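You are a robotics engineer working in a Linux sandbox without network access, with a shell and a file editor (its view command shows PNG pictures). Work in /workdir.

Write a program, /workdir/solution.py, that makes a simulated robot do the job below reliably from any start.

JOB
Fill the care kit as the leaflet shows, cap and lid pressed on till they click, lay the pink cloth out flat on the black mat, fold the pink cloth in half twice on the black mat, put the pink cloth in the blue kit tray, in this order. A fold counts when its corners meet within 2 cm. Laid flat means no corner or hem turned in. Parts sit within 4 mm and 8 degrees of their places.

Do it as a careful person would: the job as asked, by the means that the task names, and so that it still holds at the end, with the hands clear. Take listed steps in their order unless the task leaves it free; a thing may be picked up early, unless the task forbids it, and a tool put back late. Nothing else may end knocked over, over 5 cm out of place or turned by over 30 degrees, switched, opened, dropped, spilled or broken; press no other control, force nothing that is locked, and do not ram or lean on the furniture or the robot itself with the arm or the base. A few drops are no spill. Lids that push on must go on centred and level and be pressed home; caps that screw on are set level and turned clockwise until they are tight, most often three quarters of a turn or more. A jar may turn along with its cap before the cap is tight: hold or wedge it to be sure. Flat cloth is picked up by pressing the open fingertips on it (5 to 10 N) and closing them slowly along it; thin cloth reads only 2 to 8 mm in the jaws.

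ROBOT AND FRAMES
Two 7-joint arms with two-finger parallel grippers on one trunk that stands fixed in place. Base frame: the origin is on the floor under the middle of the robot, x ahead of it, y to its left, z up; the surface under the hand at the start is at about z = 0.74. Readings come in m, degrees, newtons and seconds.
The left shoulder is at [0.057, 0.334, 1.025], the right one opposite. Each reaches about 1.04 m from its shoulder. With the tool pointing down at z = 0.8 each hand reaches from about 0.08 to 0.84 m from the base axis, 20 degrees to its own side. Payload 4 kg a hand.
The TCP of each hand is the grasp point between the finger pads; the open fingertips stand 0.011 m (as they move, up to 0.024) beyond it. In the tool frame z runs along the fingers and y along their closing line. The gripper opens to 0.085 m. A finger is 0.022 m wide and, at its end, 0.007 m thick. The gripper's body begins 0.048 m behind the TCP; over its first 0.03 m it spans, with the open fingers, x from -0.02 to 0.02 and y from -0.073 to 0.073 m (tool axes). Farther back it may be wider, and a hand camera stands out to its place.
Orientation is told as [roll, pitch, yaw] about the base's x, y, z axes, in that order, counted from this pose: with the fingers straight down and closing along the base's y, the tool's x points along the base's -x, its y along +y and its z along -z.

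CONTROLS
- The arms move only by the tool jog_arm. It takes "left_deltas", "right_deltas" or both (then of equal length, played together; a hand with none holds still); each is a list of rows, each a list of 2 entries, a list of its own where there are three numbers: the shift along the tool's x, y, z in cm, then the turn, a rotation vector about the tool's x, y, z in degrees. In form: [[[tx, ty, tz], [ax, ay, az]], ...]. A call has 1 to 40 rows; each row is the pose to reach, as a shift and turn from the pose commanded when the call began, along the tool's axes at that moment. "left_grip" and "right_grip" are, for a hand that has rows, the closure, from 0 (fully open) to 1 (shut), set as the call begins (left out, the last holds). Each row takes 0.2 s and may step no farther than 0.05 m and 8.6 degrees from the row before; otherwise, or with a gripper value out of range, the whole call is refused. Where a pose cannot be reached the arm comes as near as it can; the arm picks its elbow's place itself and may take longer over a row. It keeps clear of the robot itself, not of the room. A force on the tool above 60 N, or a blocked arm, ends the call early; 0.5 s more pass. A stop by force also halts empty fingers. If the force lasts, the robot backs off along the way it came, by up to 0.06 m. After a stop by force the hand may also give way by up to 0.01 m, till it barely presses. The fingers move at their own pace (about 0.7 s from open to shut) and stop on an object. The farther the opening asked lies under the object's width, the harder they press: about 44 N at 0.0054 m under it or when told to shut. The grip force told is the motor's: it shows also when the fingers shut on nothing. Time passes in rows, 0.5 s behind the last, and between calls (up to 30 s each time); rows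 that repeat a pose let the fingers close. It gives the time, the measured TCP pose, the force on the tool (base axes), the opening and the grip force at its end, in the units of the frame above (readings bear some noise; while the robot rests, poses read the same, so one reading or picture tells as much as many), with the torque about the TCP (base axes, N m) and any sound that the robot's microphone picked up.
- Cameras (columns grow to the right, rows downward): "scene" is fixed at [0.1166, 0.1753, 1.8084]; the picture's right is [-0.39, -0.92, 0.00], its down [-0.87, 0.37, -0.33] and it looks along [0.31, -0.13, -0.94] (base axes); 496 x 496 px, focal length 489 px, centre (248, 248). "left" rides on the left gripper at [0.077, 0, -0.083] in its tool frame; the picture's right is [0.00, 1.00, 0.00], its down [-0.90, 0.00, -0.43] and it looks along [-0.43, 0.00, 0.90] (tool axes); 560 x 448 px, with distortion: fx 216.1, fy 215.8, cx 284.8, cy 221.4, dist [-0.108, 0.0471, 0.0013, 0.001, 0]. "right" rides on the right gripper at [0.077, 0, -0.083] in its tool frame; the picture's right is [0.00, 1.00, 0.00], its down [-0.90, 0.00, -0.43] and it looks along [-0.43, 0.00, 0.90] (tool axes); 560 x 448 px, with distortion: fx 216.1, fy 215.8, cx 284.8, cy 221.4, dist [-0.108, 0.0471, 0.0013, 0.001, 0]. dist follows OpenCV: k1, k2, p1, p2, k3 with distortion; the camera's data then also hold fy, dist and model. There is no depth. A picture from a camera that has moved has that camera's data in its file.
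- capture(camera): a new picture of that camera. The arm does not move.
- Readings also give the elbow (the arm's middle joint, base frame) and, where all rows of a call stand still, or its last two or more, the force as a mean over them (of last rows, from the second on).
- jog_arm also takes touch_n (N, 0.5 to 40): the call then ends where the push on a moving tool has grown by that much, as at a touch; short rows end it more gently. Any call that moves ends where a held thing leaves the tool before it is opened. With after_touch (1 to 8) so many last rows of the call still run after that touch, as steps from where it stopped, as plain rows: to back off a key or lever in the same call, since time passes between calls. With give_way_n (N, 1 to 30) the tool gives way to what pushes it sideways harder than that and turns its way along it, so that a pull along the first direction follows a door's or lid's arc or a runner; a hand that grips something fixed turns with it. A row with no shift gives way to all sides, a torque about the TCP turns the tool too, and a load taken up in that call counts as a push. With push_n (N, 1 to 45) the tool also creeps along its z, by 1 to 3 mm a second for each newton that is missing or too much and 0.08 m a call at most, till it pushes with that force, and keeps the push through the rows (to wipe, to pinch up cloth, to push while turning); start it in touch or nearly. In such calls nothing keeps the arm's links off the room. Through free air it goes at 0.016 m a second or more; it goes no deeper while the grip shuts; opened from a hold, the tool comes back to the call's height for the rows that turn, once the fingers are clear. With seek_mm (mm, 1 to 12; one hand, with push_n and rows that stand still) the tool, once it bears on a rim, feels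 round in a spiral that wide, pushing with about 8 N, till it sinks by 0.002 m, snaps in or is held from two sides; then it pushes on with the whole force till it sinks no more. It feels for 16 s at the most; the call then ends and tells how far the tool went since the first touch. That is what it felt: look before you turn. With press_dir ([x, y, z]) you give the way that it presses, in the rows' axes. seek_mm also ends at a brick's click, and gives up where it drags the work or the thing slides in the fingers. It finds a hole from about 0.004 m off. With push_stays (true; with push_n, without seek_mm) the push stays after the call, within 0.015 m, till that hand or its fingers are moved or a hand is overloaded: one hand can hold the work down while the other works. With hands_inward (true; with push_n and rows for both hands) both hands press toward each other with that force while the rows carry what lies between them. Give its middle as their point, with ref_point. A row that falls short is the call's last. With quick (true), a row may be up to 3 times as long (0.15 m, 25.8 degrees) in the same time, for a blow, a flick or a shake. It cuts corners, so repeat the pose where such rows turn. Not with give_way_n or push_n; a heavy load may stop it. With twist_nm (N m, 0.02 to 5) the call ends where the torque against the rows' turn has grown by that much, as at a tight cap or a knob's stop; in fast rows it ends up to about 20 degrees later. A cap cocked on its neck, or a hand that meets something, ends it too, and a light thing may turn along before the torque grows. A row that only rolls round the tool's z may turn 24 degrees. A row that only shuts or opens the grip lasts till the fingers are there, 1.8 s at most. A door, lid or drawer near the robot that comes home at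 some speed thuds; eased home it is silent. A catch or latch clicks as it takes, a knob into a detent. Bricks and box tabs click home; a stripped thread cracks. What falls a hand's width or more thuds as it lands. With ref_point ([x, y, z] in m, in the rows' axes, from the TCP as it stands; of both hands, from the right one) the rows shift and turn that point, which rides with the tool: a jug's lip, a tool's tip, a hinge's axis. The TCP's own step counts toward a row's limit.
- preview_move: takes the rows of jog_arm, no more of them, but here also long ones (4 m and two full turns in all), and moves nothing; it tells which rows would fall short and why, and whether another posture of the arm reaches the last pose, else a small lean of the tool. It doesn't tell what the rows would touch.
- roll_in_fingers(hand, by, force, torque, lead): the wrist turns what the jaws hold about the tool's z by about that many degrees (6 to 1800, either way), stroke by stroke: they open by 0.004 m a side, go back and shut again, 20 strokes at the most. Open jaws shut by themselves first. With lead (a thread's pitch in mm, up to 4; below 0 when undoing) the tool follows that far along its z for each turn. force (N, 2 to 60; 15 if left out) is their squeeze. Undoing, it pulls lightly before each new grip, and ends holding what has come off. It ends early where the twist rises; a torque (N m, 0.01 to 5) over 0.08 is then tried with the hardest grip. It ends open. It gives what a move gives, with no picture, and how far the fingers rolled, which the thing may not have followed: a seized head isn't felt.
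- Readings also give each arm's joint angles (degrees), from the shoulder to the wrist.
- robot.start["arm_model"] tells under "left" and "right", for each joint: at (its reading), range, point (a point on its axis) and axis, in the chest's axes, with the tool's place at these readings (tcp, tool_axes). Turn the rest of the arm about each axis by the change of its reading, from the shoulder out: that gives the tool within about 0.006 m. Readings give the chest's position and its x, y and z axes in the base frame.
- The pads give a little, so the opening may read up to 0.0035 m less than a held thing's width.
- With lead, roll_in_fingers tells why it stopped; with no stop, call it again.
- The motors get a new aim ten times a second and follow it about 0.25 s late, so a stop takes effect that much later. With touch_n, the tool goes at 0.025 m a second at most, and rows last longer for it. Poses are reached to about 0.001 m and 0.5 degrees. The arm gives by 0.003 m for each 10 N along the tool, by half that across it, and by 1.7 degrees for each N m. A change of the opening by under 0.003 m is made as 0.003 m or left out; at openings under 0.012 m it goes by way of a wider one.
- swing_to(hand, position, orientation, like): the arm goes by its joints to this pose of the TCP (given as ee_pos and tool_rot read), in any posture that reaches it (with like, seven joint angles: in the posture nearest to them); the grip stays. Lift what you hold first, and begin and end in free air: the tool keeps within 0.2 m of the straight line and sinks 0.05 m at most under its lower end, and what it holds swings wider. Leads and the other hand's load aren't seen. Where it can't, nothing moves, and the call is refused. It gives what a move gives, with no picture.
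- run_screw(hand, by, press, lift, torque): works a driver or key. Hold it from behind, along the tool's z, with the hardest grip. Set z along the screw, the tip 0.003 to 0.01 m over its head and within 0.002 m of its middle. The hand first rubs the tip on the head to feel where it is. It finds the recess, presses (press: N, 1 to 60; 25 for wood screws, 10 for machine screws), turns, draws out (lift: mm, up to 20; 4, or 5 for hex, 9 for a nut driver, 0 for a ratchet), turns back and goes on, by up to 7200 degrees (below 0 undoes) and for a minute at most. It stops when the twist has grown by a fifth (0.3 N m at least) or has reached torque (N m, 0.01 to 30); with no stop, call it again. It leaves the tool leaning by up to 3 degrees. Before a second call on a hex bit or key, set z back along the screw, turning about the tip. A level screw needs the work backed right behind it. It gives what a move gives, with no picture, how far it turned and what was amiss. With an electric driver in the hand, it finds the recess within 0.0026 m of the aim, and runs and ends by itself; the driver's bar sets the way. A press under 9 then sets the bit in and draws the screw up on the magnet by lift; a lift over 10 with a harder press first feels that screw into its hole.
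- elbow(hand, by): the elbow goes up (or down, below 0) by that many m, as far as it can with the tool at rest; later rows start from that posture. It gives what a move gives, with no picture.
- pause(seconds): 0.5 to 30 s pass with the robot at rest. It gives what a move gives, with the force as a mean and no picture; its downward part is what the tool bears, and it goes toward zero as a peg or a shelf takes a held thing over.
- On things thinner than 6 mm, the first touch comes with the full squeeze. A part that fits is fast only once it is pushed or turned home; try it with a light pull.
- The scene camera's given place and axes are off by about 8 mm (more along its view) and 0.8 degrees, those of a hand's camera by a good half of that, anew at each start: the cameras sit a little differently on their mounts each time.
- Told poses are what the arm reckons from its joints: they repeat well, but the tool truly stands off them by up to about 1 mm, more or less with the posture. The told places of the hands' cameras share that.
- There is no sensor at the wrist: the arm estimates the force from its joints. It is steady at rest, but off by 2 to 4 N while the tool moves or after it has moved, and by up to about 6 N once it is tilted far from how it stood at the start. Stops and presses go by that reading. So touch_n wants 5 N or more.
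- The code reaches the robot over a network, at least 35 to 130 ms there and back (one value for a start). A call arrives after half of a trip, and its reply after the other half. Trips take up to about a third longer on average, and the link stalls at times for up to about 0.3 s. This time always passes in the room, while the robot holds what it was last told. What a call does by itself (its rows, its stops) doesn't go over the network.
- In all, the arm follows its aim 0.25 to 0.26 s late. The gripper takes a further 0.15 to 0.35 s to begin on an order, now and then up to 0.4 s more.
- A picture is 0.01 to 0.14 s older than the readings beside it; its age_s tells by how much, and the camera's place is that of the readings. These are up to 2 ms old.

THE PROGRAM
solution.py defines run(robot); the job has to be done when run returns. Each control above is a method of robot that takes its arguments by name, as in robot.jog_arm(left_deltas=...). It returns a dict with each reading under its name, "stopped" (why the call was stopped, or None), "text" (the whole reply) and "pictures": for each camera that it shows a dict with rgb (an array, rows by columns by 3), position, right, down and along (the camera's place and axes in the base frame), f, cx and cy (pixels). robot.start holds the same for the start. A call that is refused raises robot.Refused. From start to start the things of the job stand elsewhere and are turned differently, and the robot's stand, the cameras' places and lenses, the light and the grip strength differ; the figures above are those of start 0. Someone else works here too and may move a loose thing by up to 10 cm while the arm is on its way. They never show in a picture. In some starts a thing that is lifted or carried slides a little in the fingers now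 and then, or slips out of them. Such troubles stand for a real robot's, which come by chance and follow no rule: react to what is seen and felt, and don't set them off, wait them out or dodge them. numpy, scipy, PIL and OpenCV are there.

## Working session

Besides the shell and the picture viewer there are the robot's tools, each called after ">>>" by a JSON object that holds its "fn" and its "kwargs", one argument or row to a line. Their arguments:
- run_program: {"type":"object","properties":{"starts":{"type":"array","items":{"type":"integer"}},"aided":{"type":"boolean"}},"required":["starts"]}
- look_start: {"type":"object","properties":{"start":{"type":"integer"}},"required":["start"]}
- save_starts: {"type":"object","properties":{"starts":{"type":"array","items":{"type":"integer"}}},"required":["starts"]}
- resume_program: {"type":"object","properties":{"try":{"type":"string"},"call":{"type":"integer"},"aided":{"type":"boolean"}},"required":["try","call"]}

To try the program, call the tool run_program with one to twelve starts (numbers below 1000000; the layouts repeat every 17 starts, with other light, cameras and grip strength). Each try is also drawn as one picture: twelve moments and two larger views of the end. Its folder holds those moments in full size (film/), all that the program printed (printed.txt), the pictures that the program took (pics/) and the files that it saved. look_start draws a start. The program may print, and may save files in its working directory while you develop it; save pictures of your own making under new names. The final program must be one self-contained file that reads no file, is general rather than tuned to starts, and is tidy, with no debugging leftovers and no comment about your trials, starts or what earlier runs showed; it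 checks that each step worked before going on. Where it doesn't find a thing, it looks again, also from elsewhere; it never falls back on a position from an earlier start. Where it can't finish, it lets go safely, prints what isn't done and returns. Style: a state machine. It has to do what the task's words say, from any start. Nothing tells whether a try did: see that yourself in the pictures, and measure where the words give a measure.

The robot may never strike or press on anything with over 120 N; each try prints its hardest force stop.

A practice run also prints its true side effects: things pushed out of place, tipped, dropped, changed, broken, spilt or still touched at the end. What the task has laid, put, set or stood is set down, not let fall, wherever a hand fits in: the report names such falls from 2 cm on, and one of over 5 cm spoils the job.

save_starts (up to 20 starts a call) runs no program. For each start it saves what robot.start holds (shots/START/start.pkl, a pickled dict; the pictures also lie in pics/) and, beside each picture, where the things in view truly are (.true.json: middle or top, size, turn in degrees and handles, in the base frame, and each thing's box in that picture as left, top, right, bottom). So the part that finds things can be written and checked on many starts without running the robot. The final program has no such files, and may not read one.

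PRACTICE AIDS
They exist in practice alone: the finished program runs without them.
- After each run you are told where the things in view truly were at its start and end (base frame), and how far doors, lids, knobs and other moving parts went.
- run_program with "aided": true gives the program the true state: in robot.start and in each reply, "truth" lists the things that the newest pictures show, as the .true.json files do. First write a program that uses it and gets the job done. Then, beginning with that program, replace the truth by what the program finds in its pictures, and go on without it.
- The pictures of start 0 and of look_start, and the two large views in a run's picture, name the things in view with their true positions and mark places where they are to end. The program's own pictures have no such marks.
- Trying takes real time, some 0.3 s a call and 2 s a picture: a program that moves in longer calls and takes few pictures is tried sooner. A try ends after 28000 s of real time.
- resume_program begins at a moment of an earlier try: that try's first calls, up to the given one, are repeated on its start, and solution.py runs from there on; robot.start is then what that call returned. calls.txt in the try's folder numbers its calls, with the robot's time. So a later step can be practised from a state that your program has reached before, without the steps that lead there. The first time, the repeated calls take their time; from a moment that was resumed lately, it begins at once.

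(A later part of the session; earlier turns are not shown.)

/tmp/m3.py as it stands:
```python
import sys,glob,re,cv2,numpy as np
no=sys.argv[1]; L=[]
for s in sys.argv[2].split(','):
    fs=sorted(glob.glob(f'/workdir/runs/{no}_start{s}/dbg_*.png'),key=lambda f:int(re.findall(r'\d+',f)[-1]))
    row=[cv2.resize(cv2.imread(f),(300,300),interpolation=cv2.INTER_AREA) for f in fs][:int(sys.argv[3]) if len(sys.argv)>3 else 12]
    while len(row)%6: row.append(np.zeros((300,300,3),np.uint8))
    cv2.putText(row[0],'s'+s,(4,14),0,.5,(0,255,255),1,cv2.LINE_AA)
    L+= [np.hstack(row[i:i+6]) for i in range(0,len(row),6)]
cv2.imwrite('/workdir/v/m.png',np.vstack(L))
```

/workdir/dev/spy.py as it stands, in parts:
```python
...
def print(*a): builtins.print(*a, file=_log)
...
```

```bash
cd /workdir && python3 /tmp/m3.py 094 119,145,139 16; ls runs/094_start119 | head -50
```

```text
calls.txt
cap_005.pkl
cap_007.pkl
cap_009.pkl
cap_011.pkl
cap_013.pkl
cap_016.pkl
cap_018.pkl
cap_020.pkl
cap_022.pkl
cap_024.pkl
cap_026.pkl
cap_028.pkl
cap_030.pkl
cap_032.pkl
cap_039.pkl
cap_045.pkl
cap_051.pkl
cap_053.pkl
cap_055.pkl
cap_057.pkl
cap_059.pkl
cap_061.pkl
cap_067.pkl
cap_073.pkl
cap_079.pkl
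cap_085.pkl
cap_091.pkl
cap_097.pkl
cap_103.pkl
cap_109.pkl
cap_115.pkl
cap_117.pkl
cap_119.pkl
cap_121.pkl
cap_123.pkl
cap_125.pkl
cap_131.pkl
dbg_032.png
dbg_039.png
dbg_045.png
dbg_067.png
dbg_073.png
dbg_079.png
dbg_085.png
dbg_091.png
dbg_097.png
dbg_103.png
dbg_109.png
dbg_131.png
```

View /workdir/v/m.png

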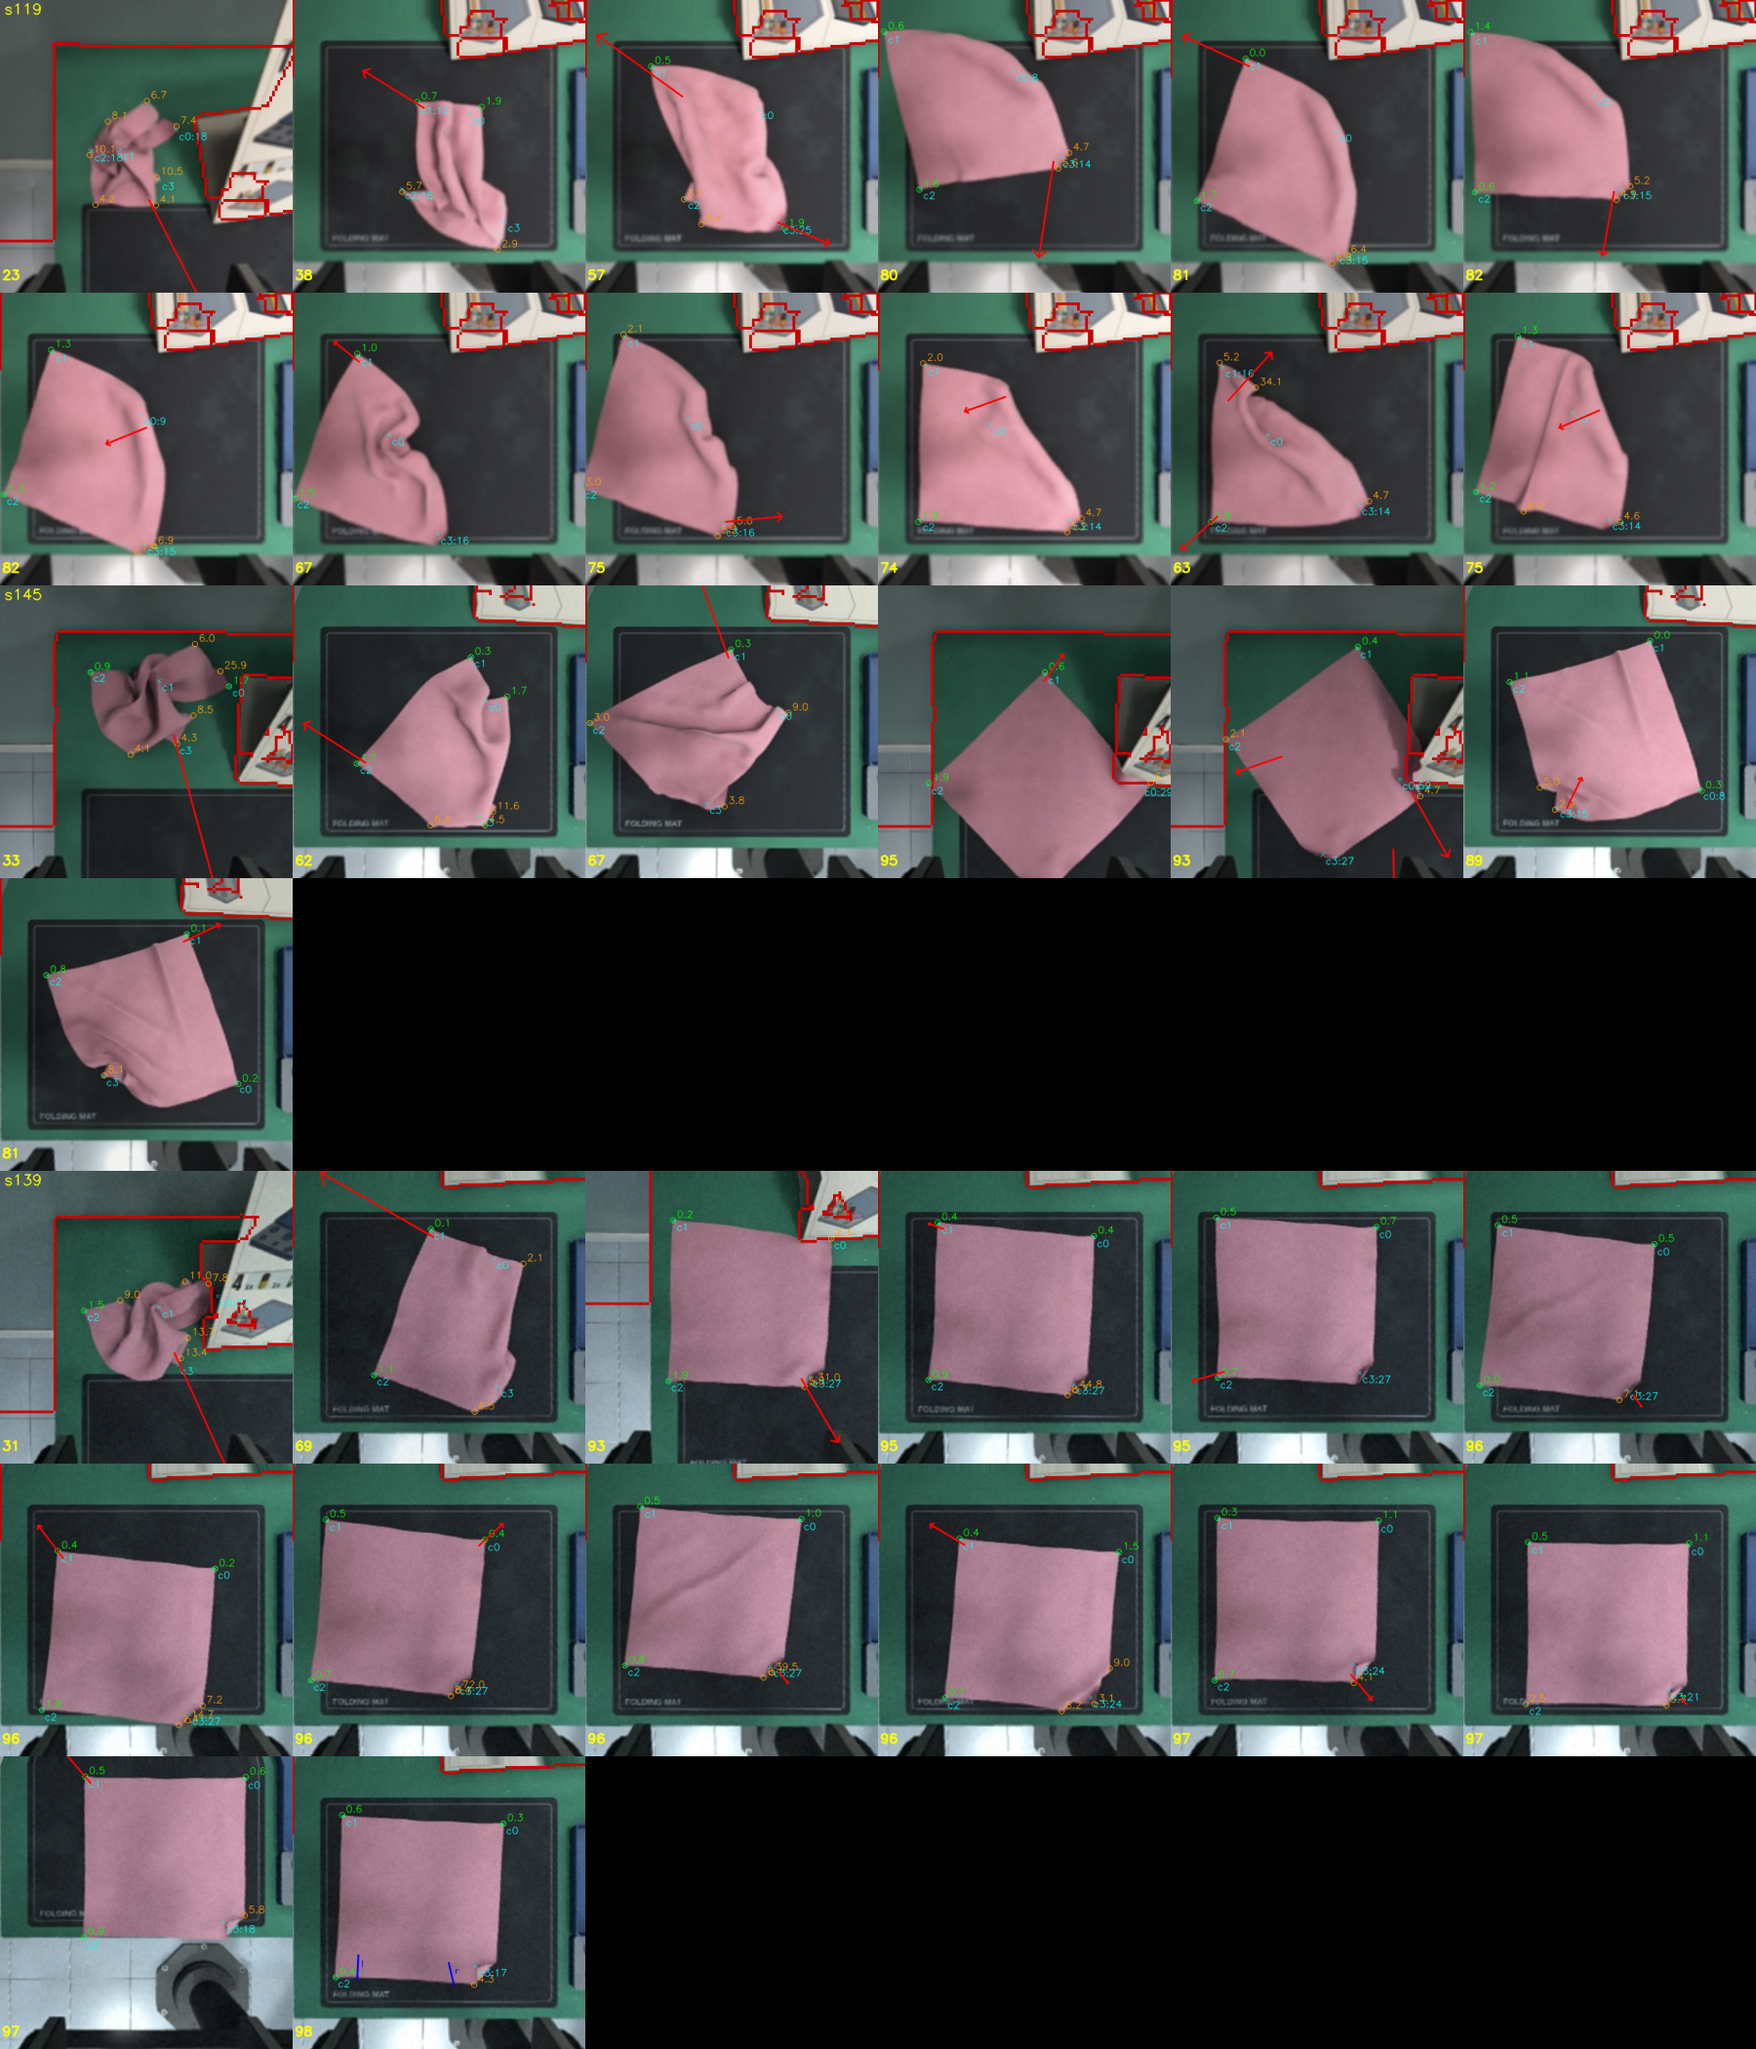

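```bash
cd /workdir && grep -n "STATE\|NOTE\|hem_shift\|gather\|leaves" runs/094_start144/log.txt | sed -n 1,140p | cut -c1-150; cat dev/seg.sh; cat /tmp/lk.py | head -30
```

```text
1:STATE begin t=0.0 wall=0
5:STATE calibrate t=18.5 wall=20
18:STATE begin t=34.5 wall=50
20:STATE calibrate t=39.0 wall=55
39:STATE inspect t=59.3 wall=88
51:  NOTE 26
55:STATE draw_out t=66.2 wall=100
67:STATE inspect t=83.8 wall=164
71:  NOTE 71
75:STATE smooth t=86.4 wall=169
85:STATE inspect t=99.9 wall=197
89:  NOTE 95
93:STATE smooth t=104.0 wall=203
103:STATE inspect t=113.2 wall=221
107:  NOTE 96
111:STATE smooth t=115.5 wall=226
121:STATE inspect t=124.6 wall=242
125:  NOTE 97
129:STATE centre t=127.8 wall=248
139:STATE inspect t=136.1 wall=267
143:  NOTE 97
147:STATE square_up t=138.5 wall=272
149:STATE fold_once t=138.5 wall=272
177:    gather [('left', [-86.0, 0.0, 0.0], 0, 0.002), ('right', [94.0, 0.0, 0.0], 0, 0.002)]
193:STATE inspect t=180.4 wall=421
197:  NOTE 49
199:  NOTE T-B[-1,-6][2,-2]
202:STATE fold_twice t=184.2 wall=428
211:    hem_shift -1.7
221:    hem_shift -5.3
225:    hem_shift -3.7
229:    hem_shift -2.6
233:    hem_shift -1.7
237:    hem_shift -1.0
262:    gather [('left', [-0.0, 0.0, 0.0], 0, 0.002), ('right', [180.0, -28.0, 0.0], 0, 0.0023)]
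281:  NOTE DROPPED
282:    leaves_cloth_at None
299:STATE inspect t=261.4 wall=887
303:  NOTE 43
305:  NOTE T-B[1,-6][-7,22]
309:STATE stretch t=263.8 wall=892
320:STATE inspect t=272.2 wall=918
324:  NOTE 46
326:  NOTE T-B[1,-6][-3,-7]
329:STATE fold_twice t=275.0 wall=923
338:    hem_shift -1.9
348:    hem_shift -2.0
352:    hem_shift -1.6
356:    hem_shift -1.7
360:    hem_shift -1.3
364:    hem_shift -0.6
389:    gather [('left', [4.0, 0.0, 0.0], 0, 0.004), ('right', [184.0, -28.0, 0.0], 0, 0.0023)]
400:  NOTE DROPPED
401:    leaves_cloth_at None
418:STATE inspect t=343.3 wall=1172
422:  NOTE 42
424:  NOTE T-B[3,0][-1,16]
428:STATE stretch t=345.7 wall=1175
439:STATE inspect t=353.8 wall=1191
443:  NOTE 46
445:  NOTE T-B[3,31][-1,16]
448:STATE fold_twice t=356.2 wall=1195
457:    hem_shift -1.7
467:    hem_shift -0.6
492:    gather [('left', [5.0, 0.0, 0.0], 0, 0.0023), ('right', [185.0, -28.0, 0.0], 0, 0.0023)]
503:    leaves_cloth_at False
577:STATE inspect t=496.0 wall=1938
581:  NOTE 24
583:  NOTE all98
584:  NOTE [-71,-62][-72,-31][-94,-28]
587:STATE stow t=498.6 wall=1942
598:  NOTE MOVED
608:STATE check_stowed t=513.6 wall=1962
616:  NOTE 24
618:  NOTE all98
619:  NOTE [-71,-62][-72,-31][-94,-28]
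621:STATE stow t=520.8 wall=1973
656:STATE check_stowed t=548.8 wall=2062
660:  NOTE 26
662:  NOTE all106
663:  NOTE [-94,-48][-68,-26][-96,-37]
#!/bin/bash
# seg.sh RUNDIR FROM TO [width]: log between two patterns, one line a call
sed -n "/$2/,/$3/p" /workdir/runs/$1/log.txt | sed -E 's/F=\[[^]]*\]//g; s/\{[^}]*\}//; s/\.[0-9]([],])/\1/g' | paste -sd' ' | sed 's/  #/\n#/g' | sed -E 's/ +/ /g; s/, /,/g' | cut -c1-${4:-200}
import sys,re,numpy as np,glob
for d in sorted(glob.glob('runs/09[12]_*')+glob.glob('runs/084_*')):
    L=open(d+'/log.txt').read().split('\n'); out=[]; c=None; area=0
    for i,l in enumerate(L):
        if 'cloth [[' in l: c=np.array(eval(l[l.index('[['):l.index(']]')+2]))
        m=re.match(r'\s+NOTE (\d+)$',l)
        if m: area=int(m.group(1))
        m=re.match(r'\s+is_flat \((.*?), (\d+),',l)
        if m and area>=90 and int(m.group(2))>=22:
            nxt=[x for x in L[i:i+3] if x.startswith('STATE')]
            out.append(f"{area}:{m.group(2)}/z{c[:,2].max()}{nxt[0].split()[1][0] if nxt else ''}")
    print(d[5:].replace('_start','s'),' '.join(out))
```

```bash
cd /workdir && grep -n "STATE\|NOTE\|hem_shift\|gather\|leaves" runs/094_start130/log.txt | tail -42 | cut -c1-150
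```

```text
169:STATE smooth t=157.8 wall=318
179:STATE inspect t=167.0 wall=338
183:  NOTE 95
187:STATE iron t=170.1 wall=345
197:STATE inspect t=179.1 wall=370
201:  NOTE 95
205:STATE smooth t=181.9 wall=376
215:STATE inspect t=191.3 wall=394
219:  NOTE 95
223:STATE smooth t=193.9 wall=400
233:STATE inspect t=203.4 wall=421
237:  NOTE 95
241:STATE iron t=206.4 wall=428
251:STATE inspect t=216.1 wall=452
255:  NOTE 98
259:STATE square_up t=218.9 wall=458
261:STATE fold_once t=218.9 wall=458
289:    gather [('left', [91.0, 0.0, 0.0], 0, 0.002), ('right', [91.0, 6.0, 0.0], 0, 0.0024)]
305:STATE inspect t=261.8 wall=640
309:  NOTE 49
311:  NOTE T-B[-3,-9][19,-7]
314:STATE fold_twice t=265.6 wall=649
323:    hem_shift 0.2
333:    hem_shift 0.1
358:    gather [('left', [1.0, 0.0, 0.0], 0, 0.0015), ('right', [181.0, -28.0, 0.0], 0, 0.0003)]
373:STATE inspect t=314.2 wall=850
377:  NOTE 46
379:  NOTE T-B[0,-4][31,-17]
382:STATE fold_twice t=316.6 wall=856
391:    hem_shift -2.8
401:    hem_shift -0.3
426:    gather [('left', [-0.0, 0.0, 0.0], 0, 0.002), ('right', [180.0, -28.0, 0.0], 0, 0.0036)]
437:    leaves_cloth_at False
513:STATE inspect t=456.7 wall=1593
517:  NOTE 25
519:  NOTE all29
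520:  NOTE [12,11][13,-18][9,4]
523:STATE stow t=459.3 wall=1597
558:STATE check_stowed t=488.2 wall=1689
562:  NOTE 26
564:  NOTE all29
565:  NOTE [11,5][12,-20][0,-22]
```

```bash
cd /workdir && cat > /tmp/mont.py <<'E'
import sys,cv2,numpy as np
# mont.py cols size files...
cols=int(sys.argv[1]); W=int(sys.argv[2]); ims=[]
for f in sys.argv[3:]:
    im=cv2.imread(f)
    if im is None: print('no',f); continue
    if im.shape[1]==560 and 'shot' in f: im=im[168:448,105:455]
    im=cv2.resize(im,(W,int(W*.8)) if 'shot' in f else (int(W*.8),int(W*.8)),interpolation=cv2.INTER_CUBIC); im=np.pad(im,((0,0),(0,W-im.shape[1]),(0,0)))
    cv2.putText(im,f.split('start')[-1],(4,14),0,.5,(0,255,255),1,cv2.LINE_AA); ims.append(im)
while len(ims)%cols: ims.append(np.zeros_like(ims[0]))
cv2.imwrite('/workdir/v/m.png',np.vstack([np.hstack(ims[i:i+cols]) for i in range(0,len(ims),cols)]))
E
sed -n 202,283p runs/094_start144/log.txt | sed -E 's/\{[^}]*\}//; s/\.[0-9]([],])/\1/g' | paste -sd' ' | sed 's/  #/\n#/g' | sed -E 's/ +/ /g; s/, /,/g' | cut -c1-200; ls runs/094_start144/shot_* runs/094_start144/dbg* | xargs -n1 basename | tr '\n' ' '; echo; ls runs/094_start130/shot_* runs/094_start130/dbg*| xargs -n1 basename | tr '\n' ' '
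```

```text
STATE fold_twice t=184.2 wall=428 corners ('sides',[147,293,147,302],'diag',[332,331]) 
#86 t=187.2 l [681,280,983] [0,-0,179] F=[-0,0,-1] w=85.1/0.1 cloth [[-89,-194,1],[-89,103,1],[-90,97,1],[-87,-196,12]] 0.51 
#87 t=192.9 r [501,31,832] [0,2,-0] F=[0,0,0] w=47.2/0.0 cloth [[-89,-194,1],[-89,103,1],[-90,97,1],[-87,-196,12]] 0.51 
#88 capture right lies_in True 
#89 capture right hem_shift -1.7 
#90 t=194.4 r [496,31,778] [0,2,-0] F=[0,0,0] w=47.2/0.0 cloth [[-89,-194,1],[-89,103,1],[-90,97,1],[-87,-196,12]] 0.51 
#91 t=196.0 r [496,31,762] [0,2,-0] F=[-2,-1,9] w=47.5/1.5 cloth [[-89,-194,1],[-89,103,1],[-90,97,1],[-87,-196,12]] 0.51 
#92 t=196.8 r [496,31,763] [0,2,-0] F=[-0,-0,3] w=47.2/0.4 cloth [[-89,-194,1],[-89,103,1],[-90,97,1],[-87,-196,12]] 0.51 
#93 t=197.9 r [505,31,763] [0,2,-0] F=[-2,1,1] w=47.2/0.3 cloth [[-89,-193,2],[-89,103,1],[-89,96,2],[-86,-194,13]] 0.5 
#94 capture right hem_shift -5.3 
#95 t=199.3 r [510,31,763] [0,2,-0] F=[-1,-0,3] w=47.2/0.4 cloth [[-89,-192,1],[-89,102,1],[-90,94,2],[-87,-193,9]] 0.49 
#96 capture right hem_shift -3.7 
#97 t=200.6 r [514,31,763] [0,2,-0] F=[-2,0,3] w=47.2/0.7 cloth [[-89,-191,1],[-89,102,1],[-90,93,3],[-87,-192,7]] 0.49 
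#98 capture right hem_shift -2.6 
#99 t=201.9 r [516,31,763] [0,2,-0] F=[-2,0,3] w=47.2/0.1 cloth [[-89,-190,1],[-90,101,1],[-90,92,7],[-86,-191,7]] 0.49 
#100 capture right hem_shift -1.7 
#101 t=203.3 r [517,31,763] [0,2,-0] F=[-2,1,2] w=47.2/0.2 cloth [[-88,-189,1],[-90,101,1],[-90,91,8],[-86,-190,6]] 0.49 
#102 capture right hem_shift -1.0 
#103 t=205.4 r [508,32,764] [0,-28,-0] F=[2,-0,6] w=47.2/0.0 cloth [[-88,-189,1],[-90,101,1],[-90,91,9],[-86,-189,4]] 0.49 
#104 t=208.0 l [630,33,832] [-0,-0,179] F=[-0,0,-0] w=47.2/0.1 cloth [[-88,-189,1],[-90,101,1],[-90,91,9],[-86,-189,4]] 0.49 
#105 t=209.2 l [630,33,778] [-0,-0,179] F=[-1,0,-0] w=47.2/0.1 cloth [[-88,-189,1],[-90,101,1],[-90,91,9],[-86,-189,4]] 0.49 
#106 t=210.7 l [631,32,762] [0,-0,179] F=[-3,2,8] w=47.9/1.6 cloth [[-88,-189,1],[-90,101,1],[-90,91,7],[-86,-189,4]] 0.49 
#107 t=212.0 l [631,31,764] [0,0,179] F=[0,0,6] w=41.9/0.6 r [507,31,764] [0,-28,-0] F=[2,-0,6] w=41.6/1.0 cloth [[-88,-189,1],[-90,100,1],[-90,90,2],[-85,-189,5]] 0.49 
#108 t=213.2 l [632,32,764] [0,0,179] F=[-0,1,6] w=35.6/1.8 r [507,29,765] [0,-28,-0] F=[0,-2,7] w=36.3/2.9 cloth [[-85,-189,1],[-90,98,1],[-90,88,1],[-81,-189,6]] 0.49 
#109 t=215.1 l [631,32,765] [0,0,179] F=[-0,1,6] w=30.0/2.4 r [507,31,765] [0,-28,-0] F=[0,1,6] w=29.0/0.1 cloth [[-83,-189,1],[-90,94,1],[-89,85,2],[-80,-187,8]] 0.47 
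#110 t=216.3 l [632,32,765] [0,0,179] F=[-0,0,6] w=23.8/1.8 r [506,31,766] [0,-28,-0] F=[-1,0,8] w=24.1/2.1 cloth [[-80,-190,1],[-88,94,1],[-87,85,2],[-77,-187,8]] 0.47 
#111 t=221.8 l [632,32,765] [0,0,179] F=[-0,1,4] w=18.5/1.4 r [506,29,766] [-0,-28,-0] F=[-0,-1,7] w=18.2/0.0 cloth [[-77,-190,2],[-86,89,1],[-86,82,2],[-73,-186,7]] 0.46 
#112 t=223.6 l [631,32,765] [0,0,179] F=[-1,1,3] w=11.9/6.1 r [506,30,766] [0,-28,-0] F=[-0,-0,7] w=11.6/1.7 cloth [[-76,-191,2],[-86,87,1],[-86,80,2],[-73,-184,9]] 0.45 
#113 t=225.3 l [630,31,766] [0,-0,179] F=[-0,1,3] w=7.3/27.8 r [506,30,766] [0,-28,-0] F=[0,-0,4] w=2.3/3.2 cloth [[-75,-191,2],[-90,80,1],[-90,73,2],[-76,-177,8]] 0.45 
#114 t=226.2 l [630,33,767] [-0,0,179] F=[0,1,-0] w=2.0/11.0 r [504,31,769] [0,-28,-0] F=[0,0,-1] w=2.3/3.0 cloth [[-74,-190,2],[-89,81,1],[-88,75,2],[-75,-176,8]] 0.44 gather [('left',[-0,0,0],0,0.00
#115 t=227.8 r [504,31,770] [0,-28,-0] F=[1,-0,-1] w=13.2/0.0 cloth [[-74,-191,2],[-89,81,1],[-88,75,2],[-75,-177,7]] 0.44 
#116 t=231.0 r [505,31,770] [0,-28,-0] F=[0,1,-0] w=13.2/0.1 cloth [[-74,-191,4],[-88,84,1],[-88,77,2],[-75,-178,9]] 0.46 
#117 t=232.9 r [505,31,770] [0,-28,-0] F=[0,1,-0] w=2.0/32.9 cloth [[-74,-191,4],[-88,84,1],[-88,77,2],[-77,-175,8]] 0.46 
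#118 t=234.3 l [630,33,792] [-0,0,179] F=[-1,1,-2] w=2.0/11.1 cloth [[-71,-190,3],[-88,83,1],[-87,76,2],[-74,-174,9]] 0.45 
#119 t=235.7 r [505,31,768] [0,-28,-0] F=[0,1,0] w=26.1/0.1 cloth [[-70,-190,3],[-88,83,1],[-87,76,2],[-72,-173,12]] 0.45 
#120 t=241.8 r [505,31,768] [-0,-28,-0] F=[2,1,0] w=15.8/0.1 cloth [[-70,-190,3],[-88,83,1],[-87,76,2],[-72,-173,12]] 0.45 
#121 t=244.2 r [505,31,768] [-0,-27,-0] F=[-0,1,1] w=2.0/33.5 cloth [[-70,-190,3],[-88,83,1],[-87,76,2],[-74,-172,6]] 0.45 draw_taut None 
#122 t=245.8 l [630,32,804] [0,0,179] F=[-0,1,-2] w=2.0/11.2 r [505,31,807] [-0,-27,-0] F=[1,1,-1] w=2.0/32.6 cloth [[-68,-187,3],[-87,80,1],[-89,66,1],[-78,-162,1]] 0.43 
#123 capture right NOTE DROPPED leaves_cloth_at None 
#124 t=247.3 l [630,33,772] [-0,0,179] F=[0,0,0] w=2.0/11.1 r [505,30,774] [-0,-27,-0] F=[-0,1,0] w=2.0/33.0 
dbg_032.png dbg_039.png dbg_045.png dbg_051.png dbg_057.png dbg_063.png dbg_085.png dbg_133.png dbg_139.png dbg_183.png dbg_189.png dbg_248.png dbg_261.png dbg_279.png shot_016.png shot_018.png shot_020.png shot_022.png shot_024.png shot_026.png shot_028.png shot_030.png shot_032.png shot_039.png shot_045.png shot_051.png shot_057.png shot_063.png shot_066.png shot_085.png shot_088.png shot_089.png shot_094.png shot_096.png shot_098.png shot_100.png shot_102.png shot_123.png shot_133.png shot_139.png shot_142.png shot_143.png shot_148.png shot_150.png shot_152.png shot_154.png shot_156.png shot_173.png shot_183.png shot_189.png shot_192.png shot_193.png shot_198.png shot_215.png shot_248.png shot_251.png shot_253.png shot_259.png shot_261.png shot_264.png shot_266.png shot_279.png 
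dbg_032.png dbg_039.png dbg_061.png dbg_069.png dbg_075.png dbg_081.png dbg_087.png dbg_093.png dbg_099.png dbg_105.png dbg_127.png dbg_157.png dbg_217.png dbg_235.png shot_016.png shot_018.png shot_020.png shot_022.png shot_024.png shot_026.png shot_028.png shot_030.png shot_032.png shot_039.png shot_045.png shot_047.png shot_049.png shot_051.png shot_053.png shot_055.png shot_061.png shot_067.png shot_069.png shot_075.png shot_081.png shot_087.png shot_093.png shot_099.png shot_105.png shot_108.png shot_127.png shot_130.png shot_131.png shot_136.png shot_157.png shot_160.png shot_161.png shot_166.png shot_183.png shot_217.png shot_220.png shot_222.png shot_235.png 
```

```bash
cd /workdir/runs && A=094_start144; B=094_start130; python3 /tmp/mont.py 4 440 $A/dbg_085.png $A/shot_089.png $A/shot_094.png $A/shot_096.png $A/shot_102.png $A/shot_123.png $A/dbg_133.png $A/dbg_139.png $B/dbg_099.png $B/dbg_105.png $B/dbg_127.png $B/shot_131.png $B/shot_136.png $B/dbg_157.png $B/shot_166.png $B/dbg_217.png; sed -n '/STATE fold_once/,/STATE fold_twice/p' $B/log.txt | sed -E 's/\{[^}]*\}//; s/F=\[[^]]*\]//g; s/\.[0-9]([],])/\1/g' | paste -sd' ' | sed 's/  #/\n#/g' | sed -E 's/ +/ /g; s/, /,/g' | cut -c1-200
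```

```text
STATE fold_once t=218.9 wall=458 corners ('sides',[294,299,295,288],'diag',[422,409]) 
#106 t=223.6 l [548,465,831] [-0,0,-88] w=47.3/0.1 cloth [[170,-89,3],[158,209,5],[-138,189,1],[-125,-101,1]] 1.0 
#107 t=228.1 r [553,191,832] [-0,5,-88] w=47.3/0.1 cloth [[170,-89,3],[158,209,5],[-138,189,1],[-125,-101,1]] 1.0 
#108 capture right lies_in True 
#109 t=229.5 l [548,464,778] [-0,0,-88] w=47.3/0.0 r [553,197,778] [-0,5,-88] w=47.3/0.0 cloth [[170,-89,3],[158,209,5],[-138,189,1],[-125,-101,1]] 1.0 
#110 t=231.1 l [548,465,763] [-0,0,-88] w=47.9/3.1 r [554,197,762] [0,6,-88] w=47.6/1.0 cloth [[170,-89,4],[158,209,5],[-138,189,1],[-125,-101,1]] 1.0 
#111 t=232.6 l [549,465,764] [0,0,-88] w=41.7/1.8 r [554,198,763] [-0,6,-88] w=41.7/0.7 cloth [[168,-89,3],[158,209,5],[-133,193,1],[-123,-101,1]] 0.99 
#112 t=234.3 l [549,465,765] [0,-0,-88] w=35.5/0.2 r [554,198,764] [-0,6,-88] w=36.0/0.1 cloth [[163,-90,5],[155,208,5],[-131,194,1],[-118,-102,1]] 0.97 
#113 t=235.5 l [548,465,765] [0,0,-88] w=29.2/2.7 r [553,198,764] [-0,6,-88] w=28.4/1.7 cloth [[164,-89,2],[151,209,5],[-129,195,1],[-118,-102,1]] 0.97 
#114 t=237.2 l [548,465,766] [0,0,-88] w=23.6/0.2 r [553,198,765] [0,6,-88] w=22.8/1.5 cloth [[161,-89,2],[148,209,5],[-125,196,1],[-115,-101,1]] 0.94 
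#115 t=238.4 l [548,465,766] [0,0,-89] w=17.2/2.0 r [552,198,765] [-0,6,-88] w=17.2/1.4 cloth [[158,-89,2],[145,210,5],[-123,196,1],[-113,-101,1]] 0.92 
#116 t=240.1 l [548,465,766] [0,-0,-89] w=11.2/0.1 r [553,198,765] [0,6,-88] w=11.6/1.3 cloth [[155,-89,3],[142,209,5],[-119,197,1],[-109,-100,1]] 0.91 
#117 t=241.3 l [547,465,766] [-0,0,-88] w=2.0/14.0 r [553,198,765] [0,6,-88] w=2.4/5.0 cloth [[151,-89,2],[138,209,5],[-115,197,1],[-106,-100,1]] 0.87 
#118 t=242.3 l [547,465,768] [0,0,-88] w=2.0/14.0 r [553,197,767] [0,6,-88] w=2.4/4.4 cloth [[151,-89,2],[138,208,5],[-115,197,1],[-106,-100,1]] 0.87 gather [('left',[91,0,0],0,0.002),('right',[91,6,0
#119 t=243.9 l [547,464,804] [0,0,-88] w=2.0/13.5 r [553,196,805] [0,6,-88] w=2.4/5.5 cloth [[139,-92,4],[132,204,5],[-106,194,1],[-96,-100,1]] 0.8 
#120 t=248.3 l [363,363,929] [0,-0,-89] w=2.0/14.2 r [363,96,931] [0,6,-89] w=2.4/4.2 cloth [[-138,-194,40],[-158,98,35],[-165,98,33],[-164,-198,38]] 0.1 
#121 t=253.0 l [573,363,770] [-0,0,-90] w=2.0/14.2 r [574,96,771] [-0,6,-89] w=2.4/4.3 cloth [[-89,-198,1],[-88,101,1],[-91,99,1],[-88,-198,2]] 0.48 
#122 t=254.4 l [573,363,770] [-0,0,-90] w=29.9/0.1 r [573,96,771] [-0,6,-89] w=30.4/0.1 cloth [[-87,-198,1],[-88,101,1],[-90,99,1],[-90,-198,2]] 0.5 
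#123 t=256.0 l [598,363,770] [-0,0,-90] w=29.9/0.1 r [598,96,771] [-0,6,-89] w=30.4/0.1 cloth [[-87,-198,1],[-88,101,1],[-91,91,1],[-67,-205,2]] 0.52 
#124 t=257.6 l [598,364,825] [0,0,-89] w=29.9/0.0 r [598,96,826] [-0,6,-89] w=30.4/0.1 cloth [[-87,-198,1],[-88,101,1],[-91,92,1],[-68,-205,2]] 0.52 
#125 t=261.8 r [398,-399,1050] [0,20,-160] w=30.4/0.0 cloth [[-87,-198,1],[-88,101,1],[-91,92,1],[-68,-205,2]] 0.52 trail STATE inspect t=261.8 wall=640 
#126 t=265.6 l [468,279,1067] [-0,8,-179] w=84.8/0.0 cloth [[-87,-198,1],[-88,101,1],[-91,92,1],[-68,-205,2]] 0.52 
#127 capture left NOTE 49 open 0.52 NOTE T-B[-3,-9][19,-7] cloth_shape (0.0438,[([-86,-190],121,7.6),([-62,-205],159,21.2),([58,-193],105,5.1),([57,98],92,0.3),([-90,100],90,1.9)]) is_rectangle (True,
```

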